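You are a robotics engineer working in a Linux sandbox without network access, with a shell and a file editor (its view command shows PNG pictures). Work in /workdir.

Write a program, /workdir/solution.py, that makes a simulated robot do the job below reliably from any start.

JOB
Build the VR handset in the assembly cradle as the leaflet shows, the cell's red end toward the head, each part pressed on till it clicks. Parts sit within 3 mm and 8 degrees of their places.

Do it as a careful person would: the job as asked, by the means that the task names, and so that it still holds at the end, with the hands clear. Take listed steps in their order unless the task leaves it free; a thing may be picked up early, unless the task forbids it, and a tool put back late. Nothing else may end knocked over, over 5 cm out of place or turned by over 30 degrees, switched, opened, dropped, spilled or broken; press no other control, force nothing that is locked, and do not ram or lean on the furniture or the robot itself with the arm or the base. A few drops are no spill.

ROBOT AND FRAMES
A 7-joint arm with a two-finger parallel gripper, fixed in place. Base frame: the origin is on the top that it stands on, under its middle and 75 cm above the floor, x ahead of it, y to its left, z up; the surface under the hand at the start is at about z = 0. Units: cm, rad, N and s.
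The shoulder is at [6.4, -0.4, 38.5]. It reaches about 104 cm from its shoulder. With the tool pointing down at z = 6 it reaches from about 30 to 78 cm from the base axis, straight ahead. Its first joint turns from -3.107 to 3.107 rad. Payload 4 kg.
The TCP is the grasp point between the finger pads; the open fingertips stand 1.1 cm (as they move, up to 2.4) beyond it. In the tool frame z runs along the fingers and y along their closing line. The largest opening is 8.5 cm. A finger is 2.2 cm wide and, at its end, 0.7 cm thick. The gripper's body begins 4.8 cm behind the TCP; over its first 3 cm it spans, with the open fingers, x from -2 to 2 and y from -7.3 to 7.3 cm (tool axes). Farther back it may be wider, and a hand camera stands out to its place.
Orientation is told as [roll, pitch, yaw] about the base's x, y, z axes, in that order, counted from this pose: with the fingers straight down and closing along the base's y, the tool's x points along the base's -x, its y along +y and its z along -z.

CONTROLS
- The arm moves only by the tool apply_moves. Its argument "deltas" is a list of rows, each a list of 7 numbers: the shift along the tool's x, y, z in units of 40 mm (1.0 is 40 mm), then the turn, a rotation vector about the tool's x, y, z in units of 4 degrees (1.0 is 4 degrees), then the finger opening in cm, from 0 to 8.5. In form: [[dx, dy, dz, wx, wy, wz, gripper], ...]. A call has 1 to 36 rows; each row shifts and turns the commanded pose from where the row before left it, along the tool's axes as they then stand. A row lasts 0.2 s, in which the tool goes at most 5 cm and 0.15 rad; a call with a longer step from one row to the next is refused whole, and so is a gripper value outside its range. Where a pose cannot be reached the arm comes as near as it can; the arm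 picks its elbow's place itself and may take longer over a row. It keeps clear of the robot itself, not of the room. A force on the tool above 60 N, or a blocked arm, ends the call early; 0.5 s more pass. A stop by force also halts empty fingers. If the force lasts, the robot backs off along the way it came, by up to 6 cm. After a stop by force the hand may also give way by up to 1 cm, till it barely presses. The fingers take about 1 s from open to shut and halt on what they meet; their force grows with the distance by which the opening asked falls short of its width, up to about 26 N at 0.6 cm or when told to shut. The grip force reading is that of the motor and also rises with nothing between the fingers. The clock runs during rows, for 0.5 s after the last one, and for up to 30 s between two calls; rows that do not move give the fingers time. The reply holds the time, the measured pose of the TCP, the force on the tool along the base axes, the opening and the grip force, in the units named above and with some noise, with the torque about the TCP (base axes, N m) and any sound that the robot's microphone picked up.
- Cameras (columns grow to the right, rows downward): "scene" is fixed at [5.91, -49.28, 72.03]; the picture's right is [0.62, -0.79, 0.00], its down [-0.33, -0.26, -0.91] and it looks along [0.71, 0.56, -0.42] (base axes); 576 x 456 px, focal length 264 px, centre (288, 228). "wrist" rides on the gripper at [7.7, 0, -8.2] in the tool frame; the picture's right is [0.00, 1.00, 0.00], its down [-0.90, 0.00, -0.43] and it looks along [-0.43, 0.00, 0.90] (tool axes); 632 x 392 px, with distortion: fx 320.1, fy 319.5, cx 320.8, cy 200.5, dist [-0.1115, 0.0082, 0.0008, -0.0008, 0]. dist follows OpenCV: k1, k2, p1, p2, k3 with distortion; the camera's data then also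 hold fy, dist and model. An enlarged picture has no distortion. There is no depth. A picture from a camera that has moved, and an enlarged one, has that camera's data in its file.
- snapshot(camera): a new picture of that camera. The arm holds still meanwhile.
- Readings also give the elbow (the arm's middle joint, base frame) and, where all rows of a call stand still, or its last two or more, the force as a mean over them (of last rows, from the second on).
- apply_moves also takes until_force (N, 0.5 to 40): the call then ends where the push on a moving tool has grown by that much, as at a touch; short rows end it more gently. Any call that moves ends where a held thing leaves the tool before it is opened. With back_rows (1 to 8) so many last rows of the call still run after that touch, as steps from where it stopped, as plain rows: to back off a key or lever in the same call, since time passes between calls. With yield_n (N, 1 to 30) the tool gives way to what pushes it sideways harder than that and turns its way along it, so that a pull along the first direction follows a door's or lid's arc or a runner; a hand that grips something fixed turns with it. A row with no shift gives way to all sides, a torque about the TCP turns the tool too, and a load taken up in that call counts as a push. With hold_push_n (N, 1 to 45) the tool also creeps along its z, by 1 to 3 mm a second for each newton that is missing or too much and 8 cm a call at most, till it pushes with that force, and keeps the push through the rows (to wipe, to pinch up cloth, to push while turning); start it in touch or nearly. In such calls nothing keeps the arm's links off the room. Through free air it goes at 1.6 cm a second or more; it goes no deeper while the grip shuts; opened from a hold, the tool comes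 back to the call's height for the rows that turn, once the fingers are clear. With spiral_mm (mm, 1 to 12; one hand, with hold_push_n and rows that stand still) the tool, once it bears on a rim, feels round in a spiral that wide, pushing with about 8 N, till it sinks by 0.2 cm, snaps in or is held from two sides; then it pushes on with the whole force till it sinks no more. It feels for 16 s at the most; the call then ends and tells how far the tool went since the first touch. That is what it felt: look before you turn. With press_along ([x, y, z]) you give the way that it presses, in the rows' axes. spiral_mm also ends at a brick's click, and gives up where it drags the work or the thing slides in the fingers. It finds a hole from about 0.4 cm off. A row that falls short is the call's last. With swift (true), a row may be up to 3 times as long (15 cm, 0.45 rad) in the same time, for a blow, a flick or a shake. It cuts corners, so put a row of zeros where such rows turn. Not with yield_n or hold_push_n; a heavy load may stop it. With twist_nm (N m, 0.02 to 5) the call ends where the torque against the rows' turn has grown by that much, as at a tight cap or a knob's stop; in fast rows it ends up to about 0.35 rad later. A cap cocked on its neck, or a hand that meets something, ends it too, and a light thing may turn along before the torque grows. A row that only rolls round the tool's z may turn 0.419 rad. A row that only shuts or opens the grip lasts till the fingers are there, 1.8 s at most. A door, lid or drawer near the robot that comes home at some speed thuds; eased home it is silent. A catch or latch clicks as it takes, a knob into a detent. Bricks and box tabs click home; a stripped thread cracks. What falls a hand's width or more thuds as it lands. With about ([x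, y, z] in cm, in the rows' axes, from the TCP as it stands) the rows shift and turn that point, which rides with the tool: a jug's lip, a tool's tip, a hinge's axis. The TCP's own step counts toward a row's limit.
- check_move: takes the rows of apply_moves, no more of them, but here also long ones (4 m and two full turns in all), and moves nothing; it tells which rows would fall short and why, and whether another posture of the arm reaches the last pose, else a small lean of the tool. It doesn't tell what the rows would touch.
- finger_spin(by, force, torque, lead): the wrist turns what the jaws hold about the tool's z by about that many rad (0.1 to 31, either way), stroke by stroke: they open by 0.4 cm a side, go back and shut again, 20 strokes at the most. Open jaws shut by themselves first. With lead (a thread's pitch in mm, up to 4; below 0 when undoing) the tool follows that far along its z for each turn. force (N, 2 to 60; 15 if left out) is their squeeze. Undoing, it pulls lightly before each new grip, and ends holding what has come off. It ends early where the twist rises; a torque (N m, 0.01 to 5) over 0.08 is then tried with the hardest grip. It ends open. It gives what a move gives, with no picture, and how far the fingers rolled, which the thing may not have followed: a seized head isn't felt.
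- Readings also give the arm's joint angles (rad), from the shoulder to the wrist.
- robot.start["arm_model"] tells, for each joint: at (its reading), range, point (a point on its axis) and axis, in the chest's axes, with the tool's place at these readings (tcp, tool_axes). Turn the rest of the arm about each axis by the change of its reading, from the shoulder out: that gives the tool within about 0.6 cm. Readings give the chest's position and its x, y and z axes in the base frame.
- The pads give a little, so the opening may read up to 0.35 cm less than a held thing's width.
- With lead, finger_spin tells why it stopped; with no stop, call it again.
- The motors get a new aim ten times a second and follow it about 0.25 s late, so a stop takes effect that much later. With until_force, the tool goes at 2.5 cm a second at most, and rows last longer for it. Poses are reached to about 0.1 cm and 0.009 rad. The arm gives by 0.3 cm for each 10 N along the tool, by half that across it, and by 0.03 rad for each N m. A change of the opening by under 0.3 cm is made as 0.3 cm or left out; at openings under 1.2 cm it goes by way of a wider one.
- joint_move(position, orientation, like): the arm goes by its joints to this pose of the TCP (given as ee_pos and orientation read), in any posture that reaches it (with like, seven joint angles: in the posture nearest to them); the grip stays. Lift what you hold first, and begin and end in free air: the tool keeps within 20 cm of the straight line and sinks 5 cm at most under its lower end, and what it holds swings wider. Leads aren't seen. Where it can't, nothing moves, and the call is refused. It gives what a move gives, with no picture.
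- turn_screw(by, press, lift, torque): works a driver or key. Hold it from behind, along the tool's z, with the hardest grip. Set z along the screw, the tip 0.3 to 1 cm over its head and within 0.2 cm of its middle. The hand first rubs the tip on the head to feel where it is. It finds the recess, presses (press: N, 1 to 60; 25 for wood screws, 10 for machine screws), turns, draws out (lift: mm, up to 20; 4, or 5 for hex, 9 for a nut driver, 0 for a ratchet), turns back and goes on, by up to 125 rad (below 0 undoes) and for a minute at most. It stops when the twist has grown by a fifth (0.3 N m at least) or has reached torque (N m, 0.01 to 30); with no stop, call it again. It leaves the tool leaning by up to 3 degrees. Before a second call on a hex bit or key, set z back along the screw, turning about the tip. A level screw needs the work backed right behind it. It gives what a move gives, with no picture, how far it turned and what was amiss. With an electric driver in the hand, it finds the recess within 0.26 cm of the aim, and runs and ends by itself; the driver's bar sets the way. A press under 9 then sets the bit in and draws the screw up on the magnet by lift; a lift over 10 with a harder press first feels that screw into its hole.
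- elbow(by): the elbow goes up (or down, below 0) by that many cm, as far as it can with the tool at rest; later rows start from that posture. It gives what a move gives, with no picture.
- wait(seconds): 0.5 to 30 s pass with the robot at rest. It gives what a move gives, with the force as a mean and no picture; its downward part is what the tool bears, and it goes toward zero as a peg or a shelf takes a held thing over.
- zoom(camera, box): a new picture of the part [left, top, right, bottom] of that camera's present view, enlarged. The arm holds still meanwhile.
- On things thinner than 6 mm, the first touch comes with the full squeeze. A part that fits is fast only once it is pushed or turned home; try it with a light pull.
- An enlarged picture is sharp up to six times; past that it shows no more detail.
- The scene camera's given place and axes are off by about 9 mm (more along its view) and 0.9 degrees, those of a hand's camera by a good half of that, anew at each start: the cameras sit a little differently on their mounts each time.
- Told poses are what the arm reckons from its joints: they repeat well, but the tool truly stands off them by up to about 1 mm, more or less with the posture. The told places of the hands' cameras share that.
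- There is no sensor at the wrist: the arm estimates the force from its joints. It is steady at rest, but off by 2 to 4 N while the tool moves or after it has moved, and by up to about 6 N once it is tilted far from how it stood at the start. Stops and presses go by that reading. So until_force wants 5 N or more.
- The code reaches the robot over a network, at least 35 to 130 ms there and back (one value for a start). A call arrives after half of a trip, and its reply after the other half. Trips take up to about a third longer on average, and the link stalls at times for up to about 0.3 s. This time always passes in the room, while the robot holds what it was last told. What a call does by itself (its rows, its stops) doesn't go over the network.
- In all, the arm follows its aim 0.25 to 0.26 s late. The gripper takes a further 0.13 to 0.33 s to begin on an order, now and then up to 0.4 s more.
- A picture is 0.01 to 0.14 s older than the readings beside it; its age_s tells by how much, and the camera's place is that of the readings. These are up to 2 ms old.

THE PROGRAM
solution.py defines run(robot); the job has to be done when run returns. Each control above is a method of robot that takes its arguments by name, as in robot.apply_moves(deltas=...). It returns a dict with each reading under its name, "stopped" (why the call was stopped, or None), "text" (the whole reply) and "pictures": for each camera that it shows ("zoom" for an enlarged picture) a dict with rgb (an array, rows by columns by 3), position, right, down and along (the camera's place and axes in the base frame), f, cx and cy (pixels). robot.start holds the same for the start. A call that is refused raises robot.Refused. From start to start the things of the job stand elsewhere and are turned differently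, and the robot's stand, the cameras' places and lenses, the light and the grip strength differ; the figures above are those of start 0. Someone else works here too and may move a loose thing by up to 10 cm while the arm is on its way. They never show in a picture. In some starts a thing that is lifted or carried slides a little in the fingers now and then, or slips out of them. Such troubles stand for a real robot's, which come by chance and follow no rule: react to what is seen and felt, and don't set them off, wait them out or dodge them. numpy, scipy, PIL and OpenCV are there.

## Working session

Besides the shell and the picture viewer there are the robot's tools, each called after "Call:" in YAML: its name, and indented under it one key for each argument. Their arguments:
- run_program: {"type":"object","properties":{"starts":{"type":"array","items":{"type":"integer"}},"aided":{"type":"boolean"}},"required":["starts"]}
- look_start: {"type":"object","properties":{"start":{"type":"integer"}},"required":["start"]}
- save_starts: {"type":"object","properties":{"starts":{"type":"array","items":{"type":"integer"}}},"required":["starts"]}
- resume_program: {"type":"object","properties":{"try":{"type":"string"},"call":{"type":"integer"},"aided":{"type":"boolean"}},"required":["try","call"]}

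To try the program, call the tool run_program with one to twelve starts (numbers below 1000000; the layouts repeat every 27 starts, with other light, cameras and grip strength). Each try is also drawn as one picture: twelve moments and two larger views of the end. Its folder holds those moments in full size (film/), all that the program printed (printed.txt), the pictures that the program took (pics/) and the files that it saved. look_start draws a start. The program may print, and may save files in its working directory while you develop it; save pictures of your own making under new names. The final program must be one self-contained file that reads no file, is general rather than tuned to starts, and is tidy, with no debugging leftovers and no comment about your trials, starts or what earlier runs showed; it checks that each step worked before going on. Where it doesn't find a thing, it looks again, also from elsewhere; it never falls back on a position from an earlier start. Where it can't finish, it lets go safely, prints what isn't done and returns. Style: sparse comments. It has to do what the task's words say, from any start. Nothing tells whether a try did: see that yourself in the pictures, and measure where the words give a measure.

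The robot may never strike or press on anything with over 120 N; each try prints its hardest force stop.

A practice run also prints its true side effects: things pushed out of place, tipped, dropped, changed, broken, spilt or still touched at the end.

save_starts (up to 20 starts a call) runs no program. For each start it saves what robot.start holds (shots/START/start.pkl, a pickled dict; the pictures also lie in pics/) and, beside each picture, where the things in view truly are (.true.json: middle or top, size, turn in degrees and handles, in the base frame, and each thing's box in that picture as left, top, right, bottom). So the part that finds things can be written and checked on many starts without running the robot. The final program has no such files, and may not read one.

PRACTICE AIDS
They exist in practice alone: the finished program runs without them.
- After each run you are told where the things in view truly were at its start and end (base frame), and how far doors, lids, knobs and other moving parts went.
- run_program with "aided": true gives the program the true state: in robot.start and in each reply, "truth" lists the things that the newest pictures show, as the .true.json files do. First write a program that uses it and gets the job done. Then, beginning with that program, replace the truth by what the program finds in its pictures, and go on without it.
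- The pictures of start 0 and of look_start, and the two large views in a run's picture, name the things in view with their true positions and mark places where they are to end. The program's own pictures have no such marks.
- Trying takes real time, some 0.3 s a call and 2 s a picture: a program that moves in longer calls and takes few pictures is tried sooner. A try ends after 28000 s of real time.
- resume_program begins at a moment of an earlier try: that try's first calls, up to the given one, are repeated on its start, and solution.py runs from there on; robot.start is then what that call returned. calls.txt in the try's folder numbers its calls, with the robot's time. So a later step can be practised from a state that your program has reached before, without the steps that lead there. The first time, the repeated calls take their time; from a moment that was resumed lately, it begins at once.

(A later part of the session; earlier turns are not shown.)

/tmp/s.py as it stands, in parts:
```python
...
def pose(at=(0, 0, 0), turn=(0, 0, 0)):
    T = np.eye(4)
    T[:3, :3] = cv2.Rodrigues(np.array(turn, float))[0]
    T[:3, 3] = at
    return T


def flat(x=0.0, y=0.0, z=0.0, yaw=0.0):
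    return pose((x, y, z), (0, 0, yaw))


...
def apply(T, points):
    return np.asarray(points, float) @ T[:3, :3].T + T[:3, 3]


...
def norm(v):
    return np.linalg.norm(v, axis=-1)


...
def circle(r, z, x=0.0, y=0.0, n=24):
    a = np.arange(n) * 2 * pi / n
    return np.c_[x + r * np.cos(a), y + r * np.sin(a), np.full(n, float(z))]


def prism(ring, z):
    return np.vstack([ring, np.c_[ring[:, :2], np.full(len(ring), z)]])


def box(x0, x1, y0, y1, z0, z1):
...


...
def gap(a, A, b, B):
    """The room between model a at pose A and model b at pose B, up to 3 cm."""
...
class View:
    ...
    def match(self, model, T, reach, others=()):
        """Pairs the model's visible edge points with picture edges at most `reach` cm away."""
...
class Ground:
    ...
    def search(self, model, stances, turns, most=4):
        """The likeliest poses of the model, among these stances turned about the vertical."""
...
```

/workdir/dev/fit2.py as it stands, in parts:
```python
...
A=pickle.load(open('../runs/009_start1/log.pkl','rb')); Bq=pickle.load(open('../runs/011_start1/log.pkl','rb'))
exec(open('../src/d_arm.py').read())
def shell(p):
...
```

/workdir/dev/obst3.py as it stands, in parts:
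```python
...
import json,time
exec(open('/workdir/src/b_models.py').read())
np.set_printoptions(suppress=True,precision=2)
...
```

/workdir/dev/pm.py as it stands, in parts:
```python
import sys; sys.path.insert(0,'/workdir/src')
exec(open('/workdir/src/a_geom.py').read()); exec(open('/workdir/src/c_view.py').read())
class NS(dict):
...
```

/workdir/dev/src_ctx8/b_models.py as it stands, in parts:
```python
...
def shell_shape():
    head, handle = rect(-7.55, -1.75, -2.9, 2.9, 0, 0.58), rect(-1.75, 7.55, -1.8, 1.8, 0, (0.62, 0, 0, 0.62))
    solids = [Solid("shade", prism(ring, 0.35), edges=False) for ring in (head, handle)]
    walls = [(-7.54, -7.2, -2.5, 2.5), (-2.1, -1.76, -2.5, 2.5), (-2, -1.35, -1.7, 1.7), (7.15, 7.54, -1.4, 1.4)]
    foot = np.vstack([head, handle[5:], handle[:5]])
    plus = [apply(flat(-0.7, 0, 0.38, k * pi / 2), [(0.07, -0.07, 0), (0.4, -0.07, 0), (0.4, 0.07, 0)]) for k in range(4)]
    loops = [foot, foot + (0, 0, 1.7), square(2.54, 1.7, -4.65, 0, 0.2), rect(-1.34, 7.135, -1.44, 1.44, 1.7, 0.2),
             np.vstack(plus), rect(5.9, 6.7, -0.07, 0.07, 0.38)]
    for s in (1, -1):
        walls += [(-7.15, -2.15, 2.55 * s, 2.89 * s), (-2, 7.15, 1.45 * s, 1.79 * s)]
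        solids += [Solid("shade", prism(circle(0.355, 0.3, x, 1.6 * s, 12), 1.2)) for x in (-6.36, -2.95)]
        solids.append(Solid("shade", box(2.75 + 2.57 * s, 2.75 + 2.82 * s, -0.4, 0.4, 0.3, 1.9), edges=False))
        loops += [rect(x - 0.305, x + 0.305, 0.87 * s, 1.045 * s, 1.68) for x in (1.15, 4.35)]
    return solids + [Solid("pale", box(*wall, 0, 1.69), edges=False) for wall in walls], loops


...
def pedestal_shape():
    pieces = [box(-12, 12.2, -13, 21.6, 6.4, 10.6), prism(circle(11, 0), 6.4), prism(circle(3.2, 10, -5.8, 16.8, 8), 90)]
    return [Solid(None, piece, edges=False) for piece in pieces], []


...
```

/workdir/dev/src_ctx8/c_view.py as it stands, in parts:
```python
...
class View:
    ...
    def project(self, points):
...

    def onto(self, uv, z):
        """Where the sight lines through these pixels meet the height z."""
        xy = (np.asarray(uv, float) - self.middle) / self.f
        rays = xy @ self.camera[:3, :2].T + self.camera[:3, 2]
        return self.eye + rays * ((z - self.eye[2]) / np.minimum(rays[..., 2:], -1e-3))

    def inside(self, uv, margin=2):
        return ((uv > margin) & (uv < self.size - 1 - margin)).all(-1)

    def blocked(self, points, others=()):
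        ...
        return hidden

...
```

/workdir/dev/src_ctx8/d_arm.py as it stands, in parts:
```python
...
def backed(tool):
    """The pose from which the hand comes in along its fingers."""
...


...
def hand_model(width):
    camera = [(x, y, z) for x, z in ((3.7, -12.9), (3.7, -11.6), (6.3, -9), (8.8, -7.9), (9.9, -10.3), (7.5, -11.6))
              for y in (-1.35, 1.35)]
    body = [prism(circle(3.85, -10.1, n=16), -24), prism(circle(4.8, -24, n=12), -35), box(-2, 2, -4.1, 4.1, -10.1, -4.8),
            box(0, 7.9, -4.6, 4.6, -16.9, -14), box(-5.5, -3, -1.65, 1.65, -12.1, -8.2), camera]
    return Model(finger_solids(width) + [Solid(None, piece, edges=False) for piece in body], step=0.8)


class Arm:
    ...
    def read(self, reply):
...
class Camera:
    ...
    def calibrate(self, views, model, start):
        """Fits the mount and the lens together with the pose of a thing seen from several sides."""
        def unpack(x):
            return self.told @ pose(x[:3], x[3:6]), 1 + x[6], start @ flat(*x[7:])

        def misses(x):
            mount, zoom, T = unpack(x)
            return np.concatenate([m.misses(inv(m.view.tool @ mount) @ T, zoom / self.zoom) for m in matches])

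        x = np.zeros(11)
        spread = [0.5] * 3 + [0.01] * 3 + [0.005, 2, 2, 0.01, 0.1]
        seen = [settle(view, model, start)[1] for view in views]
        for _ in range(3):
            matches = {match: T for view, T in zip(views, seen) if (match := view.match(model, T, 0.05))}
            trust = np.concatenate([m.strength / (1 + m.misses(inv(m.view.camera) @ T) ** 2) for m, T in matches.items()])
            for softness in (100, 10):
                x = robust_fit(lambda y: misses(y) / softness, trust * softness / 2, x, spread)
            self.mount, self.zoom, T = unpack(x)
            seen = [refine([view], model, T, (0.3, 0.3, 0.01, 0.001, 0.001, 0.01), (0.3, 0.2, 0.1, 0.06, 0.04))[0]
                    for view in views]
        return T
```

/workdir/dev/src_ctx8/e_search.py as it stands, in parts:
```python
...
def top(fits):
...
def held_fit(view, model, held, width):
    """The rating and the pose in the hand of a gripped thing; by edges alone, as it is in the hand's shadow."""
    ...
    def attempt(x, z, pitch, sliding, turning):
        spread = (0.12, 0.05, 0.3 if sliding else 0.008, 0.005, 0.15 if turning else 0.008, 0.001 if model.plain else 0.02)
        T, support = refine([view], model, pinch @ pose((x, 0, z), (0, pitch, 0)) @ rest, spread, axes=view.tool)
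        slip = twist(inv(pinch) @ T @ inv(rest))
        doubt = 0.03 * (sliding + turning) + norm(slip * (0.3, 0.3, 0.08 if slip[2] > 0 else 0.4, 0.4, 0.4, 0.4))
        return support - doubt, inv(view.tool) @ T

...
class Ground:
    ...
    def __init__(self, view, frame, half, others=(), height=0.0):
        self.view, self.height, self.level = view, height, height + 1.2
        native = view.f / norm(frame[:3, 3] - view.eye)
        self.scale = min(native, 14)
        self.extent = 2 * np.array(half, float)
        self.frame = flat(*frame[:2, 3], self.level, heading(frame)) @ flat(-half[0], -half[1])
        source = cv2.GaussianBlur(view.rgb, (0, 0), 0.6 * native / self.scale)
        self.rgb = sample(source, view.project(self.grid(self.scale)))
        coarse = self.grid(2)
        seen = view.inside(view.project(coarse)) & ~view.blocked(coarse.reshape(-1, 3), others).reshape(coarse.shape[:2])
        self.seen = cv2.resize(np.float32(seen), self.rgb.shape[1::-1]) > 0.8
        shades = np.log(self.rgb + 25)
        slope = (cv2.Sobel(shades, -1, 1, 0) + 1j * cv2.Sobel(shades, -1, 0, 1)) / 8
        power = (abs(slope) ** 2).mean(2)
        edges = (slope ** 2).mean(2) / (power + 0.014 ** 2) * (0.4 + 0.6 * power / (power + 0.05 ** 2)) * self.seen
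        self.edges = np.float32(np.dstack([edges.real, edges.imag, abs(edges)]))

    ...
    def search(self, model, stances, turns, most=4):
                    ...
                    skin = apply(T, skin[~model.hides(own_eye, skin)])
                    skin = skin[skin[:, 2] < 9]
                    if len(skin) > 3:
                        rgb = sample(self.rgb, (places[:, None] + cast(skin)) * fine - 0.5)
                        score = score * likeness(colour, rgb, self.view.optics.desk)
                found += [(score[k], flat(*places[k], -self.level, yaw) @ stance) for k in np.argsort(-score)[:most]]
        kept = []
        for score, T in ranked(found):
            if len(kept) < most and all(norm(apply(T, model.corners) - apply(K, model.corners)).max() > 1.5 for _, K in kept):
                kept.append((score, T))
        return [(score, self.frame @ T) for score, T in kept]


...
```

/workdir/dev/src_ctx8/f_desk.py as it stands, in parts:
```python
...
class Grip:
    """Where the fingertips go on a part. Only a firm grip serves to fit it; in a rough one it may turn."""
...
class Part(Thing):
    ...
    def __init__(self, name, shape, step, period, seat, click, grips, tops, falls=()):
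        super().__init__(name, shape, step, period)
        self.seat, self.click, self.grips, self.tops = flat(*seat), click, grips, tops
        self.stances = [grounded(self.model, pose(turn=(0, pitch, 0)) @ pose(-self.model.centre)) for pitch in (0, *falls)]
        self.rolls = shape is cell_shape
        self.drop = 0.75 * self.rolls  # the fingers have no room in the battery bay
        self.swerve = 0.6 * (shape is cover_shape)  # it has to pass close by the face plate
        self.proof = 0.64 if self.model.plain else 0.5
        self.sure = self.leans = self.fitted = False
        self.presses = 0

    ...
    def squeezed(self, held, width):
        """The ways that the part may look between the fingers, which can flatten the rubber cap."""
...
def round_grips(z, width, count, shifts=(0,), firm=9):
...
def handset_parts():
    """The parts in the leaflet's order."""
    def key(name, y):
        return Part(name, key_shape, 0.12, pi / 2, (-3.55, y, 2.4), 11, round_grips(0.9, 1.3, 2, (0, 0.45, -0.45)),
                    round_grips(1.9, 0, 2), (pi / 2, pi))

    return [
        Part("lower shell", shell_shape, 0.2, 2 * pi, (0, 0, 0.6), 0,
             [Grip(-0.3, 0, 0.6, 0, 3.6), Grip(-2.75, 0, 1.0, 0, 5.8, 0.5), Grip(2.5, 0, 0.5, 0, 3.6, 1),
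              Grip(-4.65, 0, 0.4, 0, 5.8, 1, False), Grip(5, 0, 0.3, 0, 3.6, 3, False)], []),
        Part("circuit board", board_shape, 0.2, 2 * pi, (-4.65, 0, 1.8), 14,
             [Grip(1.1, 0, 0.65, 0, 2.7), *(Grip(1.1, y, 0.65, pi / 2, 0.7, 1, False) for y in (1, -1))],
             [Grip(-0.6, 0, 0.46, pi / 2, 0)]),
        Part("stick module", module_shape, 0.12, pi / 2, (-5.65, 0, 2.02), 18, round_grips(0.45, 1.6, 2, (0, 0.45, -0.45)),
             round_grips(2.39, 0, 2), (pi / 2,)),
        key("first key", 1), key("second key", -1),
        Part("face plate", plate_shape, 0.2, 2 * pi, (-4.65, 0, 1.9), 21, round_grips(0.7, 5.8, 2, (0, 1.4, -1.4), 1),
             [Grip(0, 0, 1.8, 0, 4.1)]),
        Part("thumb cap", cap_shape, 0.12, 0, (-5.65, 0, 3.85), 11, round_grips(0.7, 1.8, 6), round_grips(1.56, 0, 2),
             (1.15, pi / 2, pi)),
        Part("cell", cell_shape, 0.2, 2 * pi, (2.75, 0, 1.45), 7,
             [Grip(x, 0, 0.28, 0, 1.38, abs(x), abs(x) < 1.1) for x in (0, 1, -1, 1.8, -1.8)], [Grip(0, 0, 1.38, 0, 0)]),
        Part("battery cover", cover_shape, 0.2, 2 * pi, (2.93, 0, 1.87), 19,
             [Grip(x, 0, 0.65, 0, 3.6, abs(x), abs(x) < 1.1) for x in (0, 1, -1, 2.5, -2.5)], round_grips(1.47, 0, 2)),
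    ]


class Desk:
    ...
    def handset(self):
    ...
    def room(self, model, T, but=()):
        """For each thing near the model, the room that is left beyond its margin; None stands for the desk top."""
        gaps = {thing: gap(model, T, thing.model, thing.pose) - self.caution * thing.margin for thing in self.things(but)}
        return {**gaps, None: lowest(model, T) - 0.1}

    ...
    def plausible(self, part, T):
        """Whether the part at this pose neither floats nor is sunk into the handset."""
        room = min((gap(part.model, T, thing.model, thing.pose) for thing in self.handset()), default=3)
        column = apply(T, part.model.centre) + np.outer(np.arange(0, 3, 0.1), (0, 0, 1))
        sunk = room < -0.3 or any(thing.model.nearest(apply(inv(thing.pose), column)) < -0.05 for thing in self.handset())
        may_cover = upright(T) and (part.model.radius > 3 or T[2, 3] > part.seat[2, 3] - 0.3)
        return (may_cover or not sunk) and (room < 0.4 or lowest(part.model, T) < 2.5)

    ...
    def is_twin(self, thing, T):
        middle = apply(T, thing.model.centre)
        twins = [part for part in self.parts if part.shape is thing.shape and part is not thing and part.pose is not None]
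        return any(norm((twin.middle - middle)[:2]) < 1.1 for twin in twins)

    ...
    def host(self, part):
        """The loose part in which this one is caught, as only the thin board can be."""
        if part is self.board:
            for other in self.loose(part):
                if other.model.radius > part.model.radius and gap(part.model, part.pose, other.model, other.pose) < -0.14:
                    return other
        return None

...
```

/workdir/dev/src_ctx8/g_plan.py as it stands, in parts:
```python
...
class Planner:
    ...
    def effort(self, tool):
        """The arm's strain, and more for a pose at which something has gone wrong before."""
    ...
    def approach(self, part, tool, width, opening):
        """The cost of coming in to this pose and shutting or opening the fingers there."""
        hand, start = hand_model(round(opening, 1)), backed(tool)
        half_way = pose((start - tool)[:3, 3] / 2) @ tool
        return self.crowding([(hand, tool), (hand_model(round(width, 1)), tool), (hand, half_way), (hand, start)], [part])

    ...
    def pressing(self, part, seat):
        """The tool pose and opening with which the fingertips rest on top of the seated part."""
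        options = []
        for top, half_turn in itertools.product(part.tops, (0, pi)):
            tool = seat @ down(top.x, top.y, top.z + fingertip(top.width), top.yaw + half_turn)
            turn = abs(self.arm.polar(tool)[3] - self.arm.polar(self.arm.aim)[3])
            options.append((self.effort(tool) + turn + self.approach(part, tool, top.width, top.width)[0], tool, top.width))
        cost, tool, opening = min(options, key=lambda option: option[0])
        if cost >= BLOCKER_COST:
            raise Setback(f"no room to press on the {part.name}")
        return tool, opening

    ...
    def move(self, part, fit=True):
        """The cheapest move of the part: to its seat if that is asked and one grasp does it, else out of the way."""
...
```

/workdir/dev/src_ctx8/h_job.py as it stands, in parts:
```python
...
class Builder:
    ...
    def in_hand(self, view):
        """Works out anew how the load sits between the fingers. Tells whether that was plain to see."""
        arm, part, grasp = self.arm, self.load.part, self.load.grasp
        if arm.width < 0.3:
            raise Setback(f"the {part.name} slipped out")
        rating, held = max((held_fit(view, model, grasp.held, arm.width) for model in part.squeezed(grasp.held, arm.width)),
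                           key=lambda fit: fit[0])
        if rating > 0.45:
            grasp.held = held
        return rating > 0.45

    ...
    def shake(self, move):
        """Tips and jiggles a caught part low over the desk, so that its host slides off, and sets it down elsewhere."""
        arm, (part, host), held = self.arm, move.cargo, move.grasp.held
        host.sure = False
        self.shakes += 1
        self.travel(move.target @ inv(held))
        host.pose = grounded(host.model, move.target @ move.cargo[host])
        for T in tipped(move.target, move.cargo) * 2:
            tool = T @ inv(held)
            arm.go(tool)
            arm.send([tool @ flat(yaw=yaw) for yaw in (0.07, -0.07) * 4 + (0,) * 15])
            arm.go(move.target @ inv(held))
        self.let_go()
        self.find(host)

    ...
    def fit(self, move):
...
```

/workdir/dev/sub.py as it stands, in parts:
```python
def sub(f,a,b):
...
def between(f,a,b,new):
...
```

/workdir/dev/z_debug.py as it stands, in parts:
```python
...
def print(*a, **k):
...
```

```bash
cd /workdir && python3 - <<'E'
exec(open('dev/sub.py').read())
between('src/c_view.py','    def onto(self','    def inside','')
sub('src/h_job.py','arm, (part, host), held = self.arm, move.cargo, move.grasp.held','arm, (_, host), held = self.arm, move.cargo, move.grasp.held')
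sub('src/b_models.py','''    plus = [apply(flat(-0.7, 0, 0.38, k * pi / 2), [(0.07, -0.07, 0), (0.4, -0.07, 0), (0.4, 0.07, 0)]) for k in range(4)]
''','''    stroke = [(0.07, -0.07, 0), (0.4, -0.07, 0), (0.4, 0.07, 0)]
    plus = [apply(flat(-0.7, 0, 0.38, k * pi / 2), stroke) for k in range(4)]
''')
sub('src/b_models.py','''prism(circle(11, 0), 6.4), prism(circle(3.2''','''prism(circle(11, 0), 6.4),
              prism(circle(3.2''')
sub('src/d_arm.py','''prism(circle(4.8, -24, n=12), -35), box(-2, 2, -4.1, 4.1, -10.1, -4.8),
            box(0, 7.9, -4.6, 4.6, -16.9, -14), box(-5.5, -3, -1.65, 1.65, -12.1, -8.2), camera]''','''prism(circle(4.8, -24, n=12), -35),
            box(-2, 2, -4.1, 4.1, -10.1, -4.8), box(0, 7.9, -4.6, 4.6, -16.9, -14),
            box(-5.5, -3, -1.65, 1.65, -12.1, -8.2), camera]''')
sub('src/d_arm.py','''@ T) ** 2) for m, T in matches.items()])''','''@ T) ** 2)
                                    for m, T in matches.items()])''')
sub('src/e_search.py','''        spread = (0.12, 0.05, 0.3 if sliding else 0.008, 0.005, 0.15 if turning else 0.008, 0.001 if model.plain else 0.02)
''','''        spread = (0.12, 0.05, 0.3 if sliding else 0.008,
                  0.005, 0.15 if turning else 0.008, 0.001 if model.plain else 0.02)
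''')
sub('src/e_search.py','''        seen = view.inside(view.project(coarse)) & ~view.blocked(coarse.reshape(-1, 3), others).reshape(coarse.shape[:2])
''','''        hidden = view.blocked(coarse.reshape(-1, 3), others).reshape(coarse.shape[:2])
        seen = view.inside(view.project(coarse)) & ~hidden
''')
sub('src/e_search.py','''            if len(kept) < most and all(norm(apply(T, model.corners) - apply(K, model.corners)).max() > 1.5 for _, K in kept):
''','''            apart = (norm(apply(T, model.corners) - apply(K, model.corners)).max() > 1.5 for _, K in kept)
            if len(kept) < most and all(apart):
''')
sub('src/f_desk.py','''@ pose(-self.model.centre)) for pitch in (0, *falls)]''','''@ pose(-self.model.centre))
                        for pitch in (0, *falls)]''')
sub('src/f_desk.py','''18, round_grips(0.45, 1.6, 2, (0, 0.45, -0.45)),
             round_grips(2.39''','''18,
             round_grips(0.45, 1.6, 2, (0, 0.45, -0.45)), round_grips(2.39''')
sub('src/f_desk.py','''1.8, -1.8)], [Grip(0, 0, 1.38, 0, 0)]),''','''1.8, -1.8)],
             [Grip(0, 0, 1.38, 0, 0)]),''')
sub('src/f_desk.py','''self.caution * thing.margin for thing''','''self.caution * thing.margin
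                for thing''')
sub('src/f_desk.py','''column)) < -0.05 for thing in self.handset())''','''column)) < -0.05
                                  for thing in self.handset())''')
sub('src/f_desk.py','''        twins = [part for part in self.parts if part.shape is thing.shape and part is not thing and part.pose is not None]
        return any(norm((twin.middle - middle)[:2]) < 1.1 for twin in twins)''','''        twins = [part for part in self.parts if part.shape is thing.shape and part is not thing]
        return any(twin.pose is not None and norm((twin.middle - middle)[:2]) < 1.1 for twin in twins)''')
sub('src/f_desk.py','''                if other.model.radius > part.model.radius and gap(part.model, part.pose, other.model, other.pose) < -0.14:
''','''                larger = other.model.radius > part.model.radius
                if larger and gap(part.model, part.pose, other.model, other.pose) < -0.14:
''')
sub('src/g_plan.py','''        hand, start = hand_model(round(opening, 1)), backed(tool)
''','''        hand, shut, start = hand_model(round(opening, 1)), hand_model(round(width, 1)), backed(tool)
''')
sub('src/g_plan.py','''(hand_model(round(width, 1)), tool), (hand, half_way)''','''(shut, tool), (hand, half_way)''')
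sub('src/g_plan.py','''            options.append((self.effort(tool) + turn + self.approach(part, tool, top.width, top.width)[0], tool, top.width))
''','''            tight, _ = self.approach(part, tool, top.width, top.width)
            options.append((self.effort(tool) + turn + tight, tool, top.width))
''')
sub('src/h_job.py','''        rating, held = max((held_fit(view, model, grasp.held, arm.width) for model in part.squeezed(grasp.held, arm.width)),
                           key=lambda fit: fit[0])
''','''        models = part.squeezed(grasp.held, arm.width)
        rating, held = top(held_fit(view, model, grasp.held, arm.width) for model in models)
''')
E
awk 'length>120 {print FILENAME": "FNR": "$0}' src/*.py; dev/build.sh src/*.py dev/z_debug.py; cat dev/t24.py | head -40; cat dev/stats.py
```

```text
exec(open('/workdir/dev/t23.py').read().split("if __name__=='__main__'")[0])
vs,o,C=loadrun('061_58'); i0 = [i for i,v in enumerate(vs) if v.tag=='survey'][0]
d=Desk(); d.cradle.pose=C; d.map_fixtures([vs[i0+k] for k in (1,6,8)])
cap=d.parts[6]; cap.pose=cap.tidy(vs[72].fits[-1][2])
P=Planner(fakearm(),d); t=time.time(); m=P.move(cap); print(time.time()-t, m and (m.purpose,m.cost,m.grasp.rough,twist(m.grasp.tool@FLIP)))
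t=time.time(); print([T[:3,3] for T in P.route(backed(m.grasp.tool),3,{})],time.time()-t)
import glob,re,collections,numpy as np,sys
S=collections.defaultdict(list)
for f in glob.glob(sys.argv[1]):
    for l in open(f):
        m=re.match(r'\s+\d+ (aim_grasp|triangulate|in_hand|park|shell) #\d+ ([a-z ]*?) ?(-?\d\.\d\d)',l)
        if m: S[m[1],m[2].replace('first ','').replace('second ','')].append(float(m[3]))
for k in sorted(S):
    v=np.sort(S[k]); print(k,len(v),'low',v[v>.3][:7],'q25/50',np.percentile(v,[25,50]).round(2))
```

Call:
run_program:
  starts: [122,125,126,127,128,129,130,131,132,134,135,136]

```text
start 122: the program ran to its end; ended at 429 s after 246 calls; force stops 0; side effects: none; picture: runs/067_start122/film.png
truly, at the start (base frame, cm): lower shell middle [48.9, -46.3, 1.0], turned 155.0 degrees; circuit board middle [18.8, -21.2, 2.1], turned -117.0 degrees; stick module middle [37.1, -20.7, 1.2], turned 135.0 degrees; square key middle [29.0, 12.2, 1.0], turned 100.0 degrees; square key middle [30.4, -1.9, 1.0], turned -104.0 degrees; face plate middle [17.6, -18.2, 0.9], turned -11.0 degrees; thumb cap middle [32.5, -6.5, 0.8], turned 153.0 degrees; battery cell middle [36.0, -12.2, 1.0], turned 158.0 degrees; battery cover middle [57.9, -33.9, 0.8], turned 126.0 degrees; leaflet middle [64.9, -18.0, 14.2], turned -51.0 degrees; blue binder middle [74.2, -48.1, 9.2], turned -45.0 degrees; parts rest middle [23.3, -7.1, 0.8], turned -45.0 degrees
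truly, at the end (base frame, cm): lower shell middle [45.0, -18.9, 1.6], turned -45.0 degrees; circuit board middle [41.7, -15.6, 2.5], turned -45.0 degrees; stick module middle [41.0, -14.9, 3.2], turned 45.0 degrees; square key middle [43.2, -15.6, 3.4], turned -46.0 degrees; square key middle [41.8, -17.1, 3.4], turned -45.0 degrees; face plate middle [41.7, -15.6, 2.8], turned -45.0 degrees; thumb cap middle [41.0, -14.9, 4.6], turned 108.0 degrees; battery cover middle [47.1, -20.9, 2.7], turned -45.0 degrees; leaflet middle [64.9, -18.0, 14.2], turned -51.0 degrees; parts rest middle [23.3, -7.1, 0.8], turned -45.0 degrees; blue binder middle [74.2, -48.1, 9.2], turned -45.0 degrees
The handset is built.
cpu 49

start 125: the program ran to its end; ended at 311 s after 205 calls; force stops 0; side effects: none; picture: runs/067_start125/film.png
truly, at the start (base frame, cm): lower shell middle [67.9, 4.6, 1.0], turned 173.0 degrees; circuit board middle [27.4, 22.7, 0.7], turned -155.0 degrees; stick module middle [38.2, 16.6, 1.2], turned -24.0 degrees; face plate middle [53.2, 11.1, 0.9], turned -108.0 degrees; thumb cap middle [47.0, 16.4, 0.8], turned 179.0 degrees; battery cell middle [39.6, -2.9, 0.7], turned -41.0 degrees; battery cover middle [66.9, 16.0, 0.8], turned 28.0 degrees; leaflet middle [57.4, 41.2, 14.2], turned -1.0 degrees; parts rest middle [21.5, 16.5, 0.8], turned 0.0 degrees; blue binder middle [86.5, 23.5, 9.2], turned 0.0 degrees
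truly, at the end (base frame, cm): lower shell middle [45.1, 23.4, 1.6], turned 0.0 degrees; circuit board middle [40.5, 23.4, 2.5], turned 0.0 degrees; stick module middle [39.5, 23.4, 3.2], turned -90.0 degrees; square key middle [41.5, 24.4, 3.4], turned 90.0 degrees; square key middle [41.6, 22.4, 3.4], turned -180.0 degrees; face plate middle [40.5, 23.4, 2.8], turned 0.0 degrees; thumb cap middle [39.5, 23.4, 4.6], turned 89.0 degrees; battery cover middle [48.0, 23.4, 2.7], turned 0.0 degrees; leaflet middle [57.4, 41.2, 14.2], turned -1.0 degrees; parts rest middle [21.5, 16.5, 0.8], turned 0.0 degrees; blue binder middle [86.5, 23.5, 9.2], turned 0.0 degrees
The handset is built.
cpu 33

start 126: the program ran to its end; ended at 348 s after 216 calls; force stops 0; side effects: none; picture: runs/067_start126/film.png
truly, at the start (base frame, cm): lower shell middle [43.5, -24.2, 1.0], turned -105.0 degrees; circuit board middle [41.5, 6.1, 1.0], turned 92.0 degrees; stick module middle [33.7, 5.3, 1.2], turned -158.0 degrees; square key middle [23.4, 16.8, 1.0], turned -108.0 degrees; square key middle [47.7, 13.1, 1.0], turned -7.0 degrees; face plate middle [28.5, -7.3, 0.9], turned -119.0 degrees; thumb cap middle [57.1, -31.4, 0.8], turned 178.0 degrees; battery cell middle [28.8, 15.8, 0.7], turned 14.0 degrees; battery cover middle [68.7, -28.9, 0.8], turned 57.0 degrees; leaflet middle [69.2, -3.2, 14.2], turned -44.0 degrees; parts rest middle [23.3, 7.1, 0.8], turned -45.0 degrees
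truly, at the end (base frame, cm): lower shell middle [45.1, -4.7, 1.6], turned -45.0 degrees; circuit board middle [41.8, -1.4, 2.5], turned -45.0 degrees; stick module middle [41.1, -0.7, 3.2], turned 135.0 degrees; square key middle [41.9, -2.9, 3.4], turned -135.0 degrees; square key middle [43.3, -1.5, 3.4], turned -136.0 degrees; face plate middle [41.8, -1.4, 2.8], turned -45.0 degrees; thumb cap middle [41.1, -0.7, 4.6], turned 133.0 degrees; battery cover middle [47.2, -6.8, 2.7], turned -45.0 degrees; leaflet middle [69.2, -3.2, 14.2], turned -44.0 degrees; parts rest middle [23.3, 7.1, 0.8], turned -45.0 degrees; blue binder middle [74.2, -33.9, 9.2], turned -45.0 degrees
truly, parts that move: right black folder cover flap turns from 0 (shut) to 180 (open) degrees: -0 at the start, -0 to -0 on the way, -0 at the end
The handset is built.
cpu 40

start 127: the program ran to its end; ended at 316 s after 196 calls; force stops 0; side effects: none; picture: runs/067_start127/film.png
truly, at the start (base frame, cm): lower shell middle [55.9, 8.1, 1.0], turned -110.0 degrees; circuit board middle [23.4, 13.3, 0.7], turned -51.0 degrees; stick module middle [29.2, 30.0, 1.2], turned -19.0 degrees; square key middle [-3.3, 33.3, 1.0], turned 93.0 degrees; square key middle [22.0, 35.6, 1.0], turned -134.0 degrees; face plate middle [35.6, 4.8, 0.9], turned 145.0 degrees; thumb cap middle [50.3, 29.8, 0.8], turned 6.0 degrees; battery cell middle [32.1, 15.2, 0.7], turned -117.0 degrees; battery cover middle [49.4, 19.9, 0.8], turned -177.0 degrees
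truly, at the end (base frame, cm): lower shell middle [35.2, 23.4, 1.6], turned 0.0 degrees; circuit board middle [30.6, 23.4, 2.5], turned 0.0 degrees; square key middle [31.7, 24.4, 3.4], turned 0.0 degrees; square key middle [31.7, 22.4, 3.4], turned 0.0 degrees; face plate middle [30.6, 23.4, 2.8], turned 0.0 degrees; thumb cap middle [29.6, 23.4, 4.6], turned 95.0 degrees; battery cover middle [38.1, 23.4, 2.7], turned 0.0 degrees; leaflet middle [50.9, 40.5, 14.2], turned 0.0 degrees; parts rest middle [11.5, 16.5, 0.8], turned 0.0 degrees; blue binder middle [76.5, 23.5, 9.2], turned 0.0 degrees; green binder middle [80.9, 23.5, 9.2], turned 0.0 degrees
truly, parts that move: right black folder cover flap turns from 0 (shut) to 180 (open) degrees: -0 at the start, -0 to -0 on the way, -0 at the end
The handset is built.
cpu 34

start 128: the program ran to its end; ended at 298 s after 195 calls; force stops 0; side effects: none; picture: runs/067_start128/film.png
truly, at the start (base frame, cm): lower shell middle [65.0, 33.5, 1.0], turned 6.0 degrees; circuit board middle [34.0, 35.6, 0.7], turned -114.0 degrees; stick module middle [50.1, 18.8, 1.2], turned 9.0 degrees; square key middle [28.5, 38.5, 1.0], turned 9.0 degrees; square key middle [34.8, 13.0, 1.0], turned 116.0 degrees; face plate middle [48.1, 9.7, 0.9], turned -138.0 degrees; thumb cap middle [66.1, 23.3, 0.8], turned 39.0 degrees; battery cell middle [31.9, 31.5, 0.7], turned -36.0 degrees; battery cover middle [63.3, 10.2, 0.8], turned 142.0 degrees; leaflet middle [61.7, 45.9, 14.2], turned 1.0 degrees; parts rest middle [21.5, 26.4, 0.8], turned 37.0 degrees
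truly, at the end (base frame, cm): lower shell middle [45.1, 28.5, 1.6], turned 0.0 degrees; circuit board middle [40.5, 28.5, 2.5], turned 0.0 degrees; stick module middle [39.5, 28.5, 3.2], turned 0.0 degrees; square key middle [41.6, 29.5, 3.4], turned -90.0 degrees; square key middle [41.6, 27.5, 3.4], turned -180.0 degrees; face plate middle [40.5, 28.5, 2.8], turned 0.0 degrees; thumb cap middle [39.5, 28.5, 4.6], turned 39.0 degrees; battery cover middle [48.0, 28.5, 2.7], turned 0.0 degrees; leaflet middle [61.7, 45.9, 14.2], turned 1.0 degrees; parts rest middle [21.5, 26.4, 0.8], turned 37.0 degrees; blue binder middle [86.5, 28.5, 9.2], turned 0.0 degrees
The handset is built.
cpu 34

start 129: the program ran to its end; ended at 295 s after 189 calls; force stops 0; side effects: none; picture: runs/067_start129/film.png
truly, at the start (base frame, cm): lower shell middle [69.6, 14.9, 1.0], turned 6.0 degrees; circuit board middle [53.8, 8.0, 0.7], turned 152.0 degrees; stick module middle [17.3, 20.5, 1.2], turned 2.0 degrees; square key middle [23.2, 31.8, 1.0], turned -150.0 degrees; square key middle [42.7, 4.4, 1.0], turned -29.0 degrees; face plate middle [45.8, 11.1, 0.9], turned 10.0 degrees; thumb cap middle [43.8, 29.1, 0.8], turned -20.0 degrees; battery cell middle [35.6, 4.1, 0.7], turned -37.0 degrees; battery cover middle [72.5, 28.2, 0.8], turned -72.0 degrees; parts rest middle [26.5, 16.5, 0.8], turned 0.0 degrees
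truly, at the end (base frame, cm): lower shell middle [50.1, 23.4, 1.6], turned 0.0 degrees; circuit board middle [45.4, 23.4, 2.5], turned 0.0 degrees; stick module middle [44.4, 23.4, 3.2], turned 0.0 degrees; square key middle [46.5, 24.4, 3.4], turned -90.0 degrees; square key middle [46.5, 22.4, 3.4], turned 90.0 degrees; face plate middle [45.4, 23.4, 2.8], turned 0.0 degrees; thumb cap middle [44.4, 23.4, 4.6], turned -109.0 degrees; battery cover middle [53.0, 23.4, 2.7], turned 0.0 degrees; leaflet middle [67.0, 40.8, 14.2], turned 0.0 degrees; parts rest middle [26.5, 16.5, 0.8], turned 0.0 degrees; blue binder middle [91.5, 23.5, 9.2], turned 0.0 degrees
The handset is built.
cpu 30

start 130: the program ran to its end; ended at 329 s after 212 calls; force stops 0; side effects: none; picture: runs/067_start130/film.png
truly, at the start (base frame, cm): lower shell middle [71.0, 0.2, 1.0], turned -127.0 degrees; circuit board middle [47.7, 19.5, 1.3], turned -53.0 degrees; stick module middle [10.5, 29.7, 1.2], turned 104.0 degrees; square key middle [31.6, 14.6, 1.0], turned 12.0 degrees; square key middle [31.8, 26.6, 1.0], turned 174.0 degrees; face plate middle [56.2, 7.4, 0.9], turned -38.0 degrees; thumb cap middle [40.0, 8.1, 0.8], turned -41.0 degrees; battery cell middle [36.9, 5.9, 0.7], turned -179.0 degrees; battery cover middle [67.7, 15.0, 0.8], turned -107.0 degrees; leaflet middle [54.6, 36.3, 14.2], turned -5.0 degrees; ballpoint pen middle [23.6, 64.1, 6.4], turned -180.0 degrees; label printer plug middle [4.5, 51.5, 3.2], turned 180.0 degrees; ballpoint pen middle [23.7, 66.5, 6.4], turned 180.0 degrees; pen pot middle [24.5, 65.0, 4.9], turned 180.0 degrees; charging tray plug middle [-6.5, 51.5, 3.2], turned 180.0 degrees; parts rest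 middle [30.0, -1.5, 0.8], turned 1.0 degrees
truly, at the end (base frame, cm): lower shell middle [45.2, 18.5, 1.6], turned 0.0 degrees; circuit board middle [40.6, 18.5, 2.5], turned 0.0 degrees; stick module middle [39.6, 18.5, 3.2], turned 0.0 degrees; square key middle [41.7, 19.5, 3.4], turned 0.0 degrees; square key middle [41.7, 17.5, 3.4], turned -180.0 degrees; face plate middle [40.6, 18.5, 2.8], turned 0.0 degrees; thumb cap middle [39.6, 18.5, 4.6], turned -86.0 degrees; battery cover middle [48.1, 18.5, 2.7], turned 0.0 degrees; leaflet middle [54.6, 36.3, 14.2], turned -5.0 degrees; parts rest middle [30.0, -1.5, 0.8], turned 1.0 degrees; blue binder middle [86.5, 18.5, 9.2], turned 0.0 degrees
face plate: the face plate is not where it was
The handset is built.
cpu 41

start 131: the program ran to its end; ended at 300 s after 208 calls; force stops 0; side effects: none; picture: runs/067_start131/film.png
truly, at the start (base frame, cm): lower shell middle [60.4, 3.8, 1.0], turned -13.0 degrees; circuit board middle [39.2, 27.6, 1.0], turned -2.0 degrees; stick module middle [36.7, 12.0, 1.2], turned -65.0 degrees; square key middle [51.4, 13.9, 1.0], turned 163.0 degrees; square key middle [48.8, 10.1, 1.0], turned 124.0 degrees; face plate middle [69.9, 19.8, 0.9], turned -178.0 degrees; thumb cap middle [58.3, 17.7, 0.8], turned -125.0 degrees; battery cell middle [18.3, 25.6, 0.7], turned 41.0 degrees; battery cover middle [78.7, 23.5, 0.8], turned 87.0 degrees
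truly, at the end (base frame, cm): lower shell middle [50.1, 23.5, 1.6], turned 0.0 degrees; circuit board middle [45.5, 23.5, 2.5], turned 0.0 degrees; stick module middle [44.5, 23.5, 3.2], turned -90.0 degrees; square key middle [46.6, 24.5, 3.4], turned 180.0 degrees; square key middle [46.6, 22.5, 3.4], turned -180.0 degrees; face plate middle [45.5, 23.5, 2.8], turned 0.0 degrees; thumb cap middle [44.5, 23.5, 4.6], turned 145.0 degrees; battery cover middle [53.1, 23.5, 2.7], turned 0.0 degrees; leaflet middle [64.5, 41.1, 14.2], turned 2.0 degrees; parts rest middle [26.5, 16.5, 0.8], turned 0.0 degrees; blue binder middle [91.5, 23.5, 9.2], turned 0.0 degrees
The handset is built.
cpu 36

start 132: the program ran to its end; ended at 382 s after 244 calls; force stops 0; side effects: none; picture: runs/067_start132/film.png
truly, at the start (base frame, cm): lower shell middle [63.2, 9.4, 1.0], turned 14.0 degrees; circuit board middle [55.3, 24.9, 1.8], turned 126.0 degrees; stick module middle [37.0, 38.5, 1.2], turned -44.0 degrees; square key middle [44.1, 9.5, 1.0], turned -28.0 degrees; square key middle [39.2, 24.1, 1.0], turned 175.0 degrees; face plate middle [46.6, 19.0, 0.9], turned 9.0 degrees; thumb cap middle [74.7, 10.5, 0.8], turned 4.0 degrees; battery cell middle [25.7, 39.1, 0.7], turned 143.0 degrees; battery cover middle [66.6, 21.5, 0.8], turned 19.0 degrees; parts rest middle [26.5, 21.5, 0.8], turned 0.0 degrees; leaflet middle [64.2, 42.8, 14.2], turned -4.0 degrees
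truly, at the end (base frame, cm): lower shell middle [50.2, 28.4, 1.6], turned 0.0 degrees; circuit board middle [45.5, 28.4, 2.5], turned 0.0 degrees; stick module middle [44.5, 28.4, 3.2], turned -90.0 degrees; square key middle [46.6, 29.4, 3.4], turned 0.0 degrees; square key middle [46.6, 27.4, 3.4], turned -90.0 degrees; face plate middle [45.5, 28.4, 2.8], turned 0.0 degrees; thumb cap middle [44.5, 28.4, 4.6], turned 5.0 degrees; battery cover middle [53.1, 28.4, 2.7], turned 0.0 degrees; leaflet middle [64.2, 42.8, 14.2], turned -4.0 degrees; parts rest middle [26.5, 21.5, 0.8], turned 0.0 degrees; blue binder middle [91.5, 28.5, 9.2], turned 0.0 degrees
truly, parts that move: right black folder cover flap turns from 0 (shut) to 180 (open) degrees: -0 at the start, -0 to -0 on the way, -0 at the end
The handset is built.
cpu 43

start 134: the program ran to its end; ended at 326 s after 205 calls; force stops 0; side effects: none; picture: runs/067_start134/film.png
truly, at the start (base frame, cm): lower shell middle [65.7, -3.6, 1.0], turned 133.0 degrees; circuit board middle [14.9, 27.5, 0.7], turned 84.0 degrees; stick module middle [32.7, 27.1, 1.2], turned -160.0 degrees; square key middle [36.1, 21.7, 1.0], turned 55.0 degrees; square key middle [47.3, 10.9, 1.0], turned 88.0 degrees; face plate middle [72.4, 17.1, 0.9], turned 34.0 degrees; thumb cap middle [25.9, 18.2, 0.8], turned 42.0 degrees; battery cell middle [43.0, 17.2, 1.3], turned -135.0 degrees; battery cover middle [81.2, -0.5, 0.8], turned -121.0 degrees; leaflet middle [62.0, 37.2, 14.2], turned 0.0 degrees
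truly, at the end (base frame, cm): lower shell middle [50.1, 18.5, 1.6], turned 0.0 degrees; circuit board middle [45.5, 18.5, 2.5], turned 0.0 degrees; stick module middle [44.5, 18.5, 3.2], turned -90.0 degrees; square key middle [46.6, 17.5, 3.4], turned 90.0 degrees; square key middle [46.6, 19.5, 3.4], turned 90.0 degrees; face plate middle [45.5, 18.5, 2.8], turned 0.0 degrees; thumb cap middle [44.5, 18.5, 4.6], turned 43.0 degrees; battery cover middle [53.1, 18.5, 2.7], turned 0.0 degrees; leaflet middle [62.0, 37.2, 14.2], turned 0.0 degrees; parts rest middle [26.5, 11.5, 0.8], turned 0.0 degrees; blue binder middle [91.5, 18.5, 9.2], turned 0.0 degrees
The handset is built.
cpu 35

start 135: the program ran to its end; ended at 345 s after 212 calls; force stops 0; side effects: none; picture: runs/067_start135/film.png
truly, at the start (base frame, cm): lower shell middle [64.8, 1.1, 1.0], turned 111.0 degrees; circuit board middle [31.7, 34.1, 0.7], turned -29.0 degrees; stick module middle [26.1, 17.4, 1.2], turned 17.0 degrees; square key middle [50.0, 22.9, 1.0], turned 96.0 degrees; square key middle [21.3, 19.2, 1.0], turned 159.0 degrees; face plate middle [28.6, 27.5, 0.9], turned 22.0 degrees; thumb cap middle [42.0, 1.9, 0.8], turned 65.0 degrees; battery cell middle [45.0, 9.1, 0.7], turned -131.0 degrees; battery cover middle [74.2, 13.2, 0.8], turned 92.0 degrees; blue binder middle [81.5, 18.5, 9.2], turned 0.0 degrees
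truly, at the end (base frame, cm): lower shell middle [40.2, 18.5, 1.6], turned 0.0 degrees; circuit board middle [35.6, 18.5, 2.5], turned 0.0 degrees; stick module middle [34.6, 18.5, 3.2], turned 1.0 degrees; square key middle [36.7, 17.5, 3.4], turned -180.0 degrees; square key middle [36.7, 19.5, 3.4], turned 90.0 degrees; face plate middle [35.6, 18.5, 2.8], turned 0.0 degrees; thumb cap middle [34.6, 18.5, 4.6], turned 64.0 degrees; battery cover middle [43.1, 18.5, 2.7], turned 0.0 degrees; leaflet middle [57.6, 36.1, 14.2], turned -3.0 degrees; parts rest middle [16.5, 11.5, 0.8], turned 0.0 degrees; blue binder middle [81.5, 18.5, 9.2], turned 0.0 degrees
truly, parts that move: right black folder cover flap turns from 0 (shut) to 180 (open) degrees: -0 at the start, -0 to -0 on the way, -0 at the end
The handset is built.
cpu 38

start 136: the program ran to its end; ended at 303 s after 195 calls; force stops 0; side effects: none; picture: runs/067_start136/film.png
truly, at the start (base frame, cm): lower shell middle [78.1, 16.9, 1.0], turned 23.0 degrees; circuit board middle [50.2, 5.6, 0.7], turned 43.0 degrees; square key middle [41.5, -2.3, 1.0], turned 15.0 degrees; square key middle [34.0, -5.1, 1.0], turned 19.0 degrees; face plate middle [52.4, -5.8, 0.9], turned 24.0 degrees; thumb cap middle [53.8, 20.3, 0.8], turned -36.0 degrees; battery cell middle [41.5, 5.0, 0.7], turned -31.0 degrees; battery cover middle [71.0, -3.8, 0.8], turned 160.0 degrees; parts rest middle [26.5, 6.5, 0.8], turned 0.0 degrees; leaflet middle [67.6, 30.6, 14.2], turned 1.0 degrees
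truly, at the end (base frame, cm): lower shell middle [50.2, 13.5, 1.6], turned 0.0 degrees; circuit board middle [45.6, 13.4, 2.5], turned 0.0 degrees; stick module middle [44.6, 13.4, 3.2], turned -179.0 degrees; square key middle [46.7, 14.4, 3.4], turned 1.0 degrees; square key middle [46.7, 12.4, 3.4], turned 90.0 degrees; face plate middle [45.6, 13.4, 2.8], turned 0.0 degrees; thumb cap middle [44.6, 13.4, 4.6], turned 55.0 degrees; battery cover middle [53.1, 13.5, 2.7], turned 0.0 degrees; leaflet middle [67.6, 30.6, 14.2], turned 1.0 degrees; parts rest middle [26.5, 6.5, 0.8], turned 0.0 degrees; blue binder middle [91.5, 13.5, 9.2], turned 0.0 degrees
truly, parts that move: right black folder cover flap turns from 0 (shut) to 180 (open) degrees: -0 at the start, -0 to -0 on the way, -0 at the end
battery cover: the battery cover is not where it was
The handset is built.
cpu 34
```

```bash
cd /workdir; mv runs/065_start107/trace.txt runs/065_start107/trace.old; python3 dev/stats.py 'runs/06[567]*/trace.txt'; grep -c SPIRAL runs/06[567]*/trace.txt | grep -v ":0"; python3 - <<'E'
import glob,re,collections,numpy as np
S=collections.defaultdict(list)
for f in glob.glob('/workdir/runs/06[567]*/trace.txt'):
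    seg=[]
    for l in open(f):
        if 'MOVE' in l: seg=[]
        seg.append(l)
        m=re.search(r'\*\*\* (.*): fitted',l)
        if m:
            F=[float(re.search(r'F\[.*, (.*?)\]',x).group(1)) for x in seg if re.match(r'\s+\d+ press z',x)]
            S[m[1]].append((max(F,default=0),any('press_from_above' in x for x in seg),any('SPIRAL' in x for x in seg)))
for k,v in S.items():
    v=np.array(v); print(k,len(v),'Fmax',np.sort(v[:,0])[[0,len(v)//2,-2,-1]],'above',v[:,1].sum(),'spiral',v[:,2].sum())
E
grep -h " fixtures" runs/06[567]*/trace.txt | grep -c False
```

```text
('aim_grasp', 'battery cover') 42 low [0.65 0.74 0.81 0.83 0.86 0.87 0.87] q25/50 [0.87 0.9 ]
('aim_grasp', 'cell') 43 low [0.75 0.77 0.77 0.78 0.79 0.79 0.79] q25/50 [0.8  0.89]
('aim_grasp', 'circuit board') 50 low [0.67 0.77 0.82 0.83 0.83 0.84 0.85] q25/50 [0.85 0.88]
('aim_grasp', 'face plate') 37 low [0.87 0.89 0.91 0.91 0.93 0.94 0.94] q25/50 [0.94 0.96]
('aim_grasp', 'key') 71 low [0.83 0.83 0.84 0.84 0.84 0.85 0.85] q25/50 [0.87 0.9 ]
('aim_grasp', 'lower shell') 37 low [0.6  0.7  0.7  0.73 0.75 0.75 0.81] q25/50 [0.85 0.89]
('aim_grasp', 'stick module') 37 low [0.43 0.59 0.7  0.72 0.73 0.76 0.79] q25/50 [0.84 0.9 ]
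('aim_grasp', 'thumb cap') 36 low [0.84 0.86 0.9  0.91 0.92 0.92 0.92] q25/50 [0.93 0.95]
('in_hand', 'battery cover') 40 low [0.31 0.34 0.78 0.78 0.79 0.79 0.8 ] q25/50 [0.81 0.84]
('in_hand', 'cell') 42 low [0.59 0.64 0.66 0.66 0.69 0.69 0.7 ] q25/50 [0.73 0.79]
('in_hand', 'circuit board') 47 low [0.7  0.71 0.72 0.72 0.74 0.75 0.75] q25/50 [0.78 0.8 ]
('in_hand', 'face plate') 36 low [0.79 0.8  0.81 0.82 0.83 0.84 0.84] q25/50 [0.85 0.88]
('in_hand', 'key') 74 low [0.7  0.72 0.76 0.77 0.77 0.77 0.78] q25/50 [0.83 0.88]
('in_hand', 'lower shell') 35 low [0.72 0.77 0.8  0.81 0.81 0.81 0.82] q25/50 [0.83 0.85]
('in_hand', 'stick module') 37 low [0.74 0.77 0.77 0.78 0.8  0.8  0.81] q25/50 [0.83 0.86]
('in_hand', 'thumb cap') 72 low [0.47 0.48 0.49 0.49 0.5  0.5  0.5 ] q25/50 [0.55 0.63]
('park', 'battery cover') 5 low [0.85 0.93 0.96 0.98 0.99] q25/50 [0.93 0.96]
('park', 'cell') 7 low [0.61 0.77 0.79 0.85 0.87 0.98] q25/50 [0.69 0.79]
('park', 'circuit board') 12 low [0.76 0.79 0.82 0.82 0.82 0.82 0.83] q25/50 [0.82 0.82]
('park', 'key') 4 low [0.84 0.95 0.95 0.99] q25/50 [0.92 0.95]
('park', 'stick module') 2 low [0.75 0.91] q25/50 [0.79 0.83]
('park', 'thumb cap') 1 low [0.99] q25/50 [0.99 0.99]
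('shell', '') 316 low [0.61 0.61 0.62 0.63 0.64 0.65 0.67] q25/50 [0.75 0.8 ]
('triangulate', 'battery cover') 3 low [0.89 0.94 0.94] q25/50 [0.92 0.94]
('triangulate', 'cell') 9 low [0.86 0.86 0.87 0.89 0.92 0.93 0.95] q25/50 [0.87 0.92]
('triangulate', 'circuit board') 18 low [0.74 0.8  0.84 0.84 0.84 0.85 0.85] q25/50 [0.84 0.86]
('triangulate', 'face plate') 2 low [0.95 0.97] q25/50 [0.96 0.96]
('triangulate', 'key') 4 low [0.82 0.86 0.89 0.9 ] q25/50 [0.85 0.88]
('triangulate', 'lower shell') 2 low [0.69 0.77] q25/50 [0.71 0.73]
('triangulate', 'thumb cap') 1 low [0.41] q25/50 [0.41 0.41]
runs/065_start112/trace.txt:1
runs/066_start114/trace.txt:1
runs/066_start115/trace.txt:1
runs/066_start116/trace.txt:1
runs/066_start117/trace.txt:1
runs/066_start118/trace.txt:1
runs/066_start119/trace.txt:1
runs/066_start121/trace.txt:1
lower shell 35 Fmax [-2.1  0.6  2.5  2.6] above 0.0 spiral 0.0
circuit board 35 Fmax [10.5 15.8 22.6 24.3] above 2.0 spiral 4.0
stick module 35 Fmax [14.7 18.7 21.9 22.8] above 0.0 spiral 0.0
first key 35 Fmax [-0.4 10.9 13.7 13.9] above 0.0 spiral 1.0
second key 35 Fmax [-0.9 10.9 12.9 14.5] above 0.0 spiral 0.0
face plate 35 Fmax [19.3 21.  23.6 24.4] above 0.0 spiral 2.0
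thumb cap 35 Fmax [-0.5 11.7 13.6 21.7] above 1.0 spiral 1.0
cell 35 Fmax [0.4 5.7 7.  7.1] above 35.0 spiral 0.0
battery cover 35 Fmax [14.6 17.9 20.3 20.8] above 0.0 spiral 0.0
0
```

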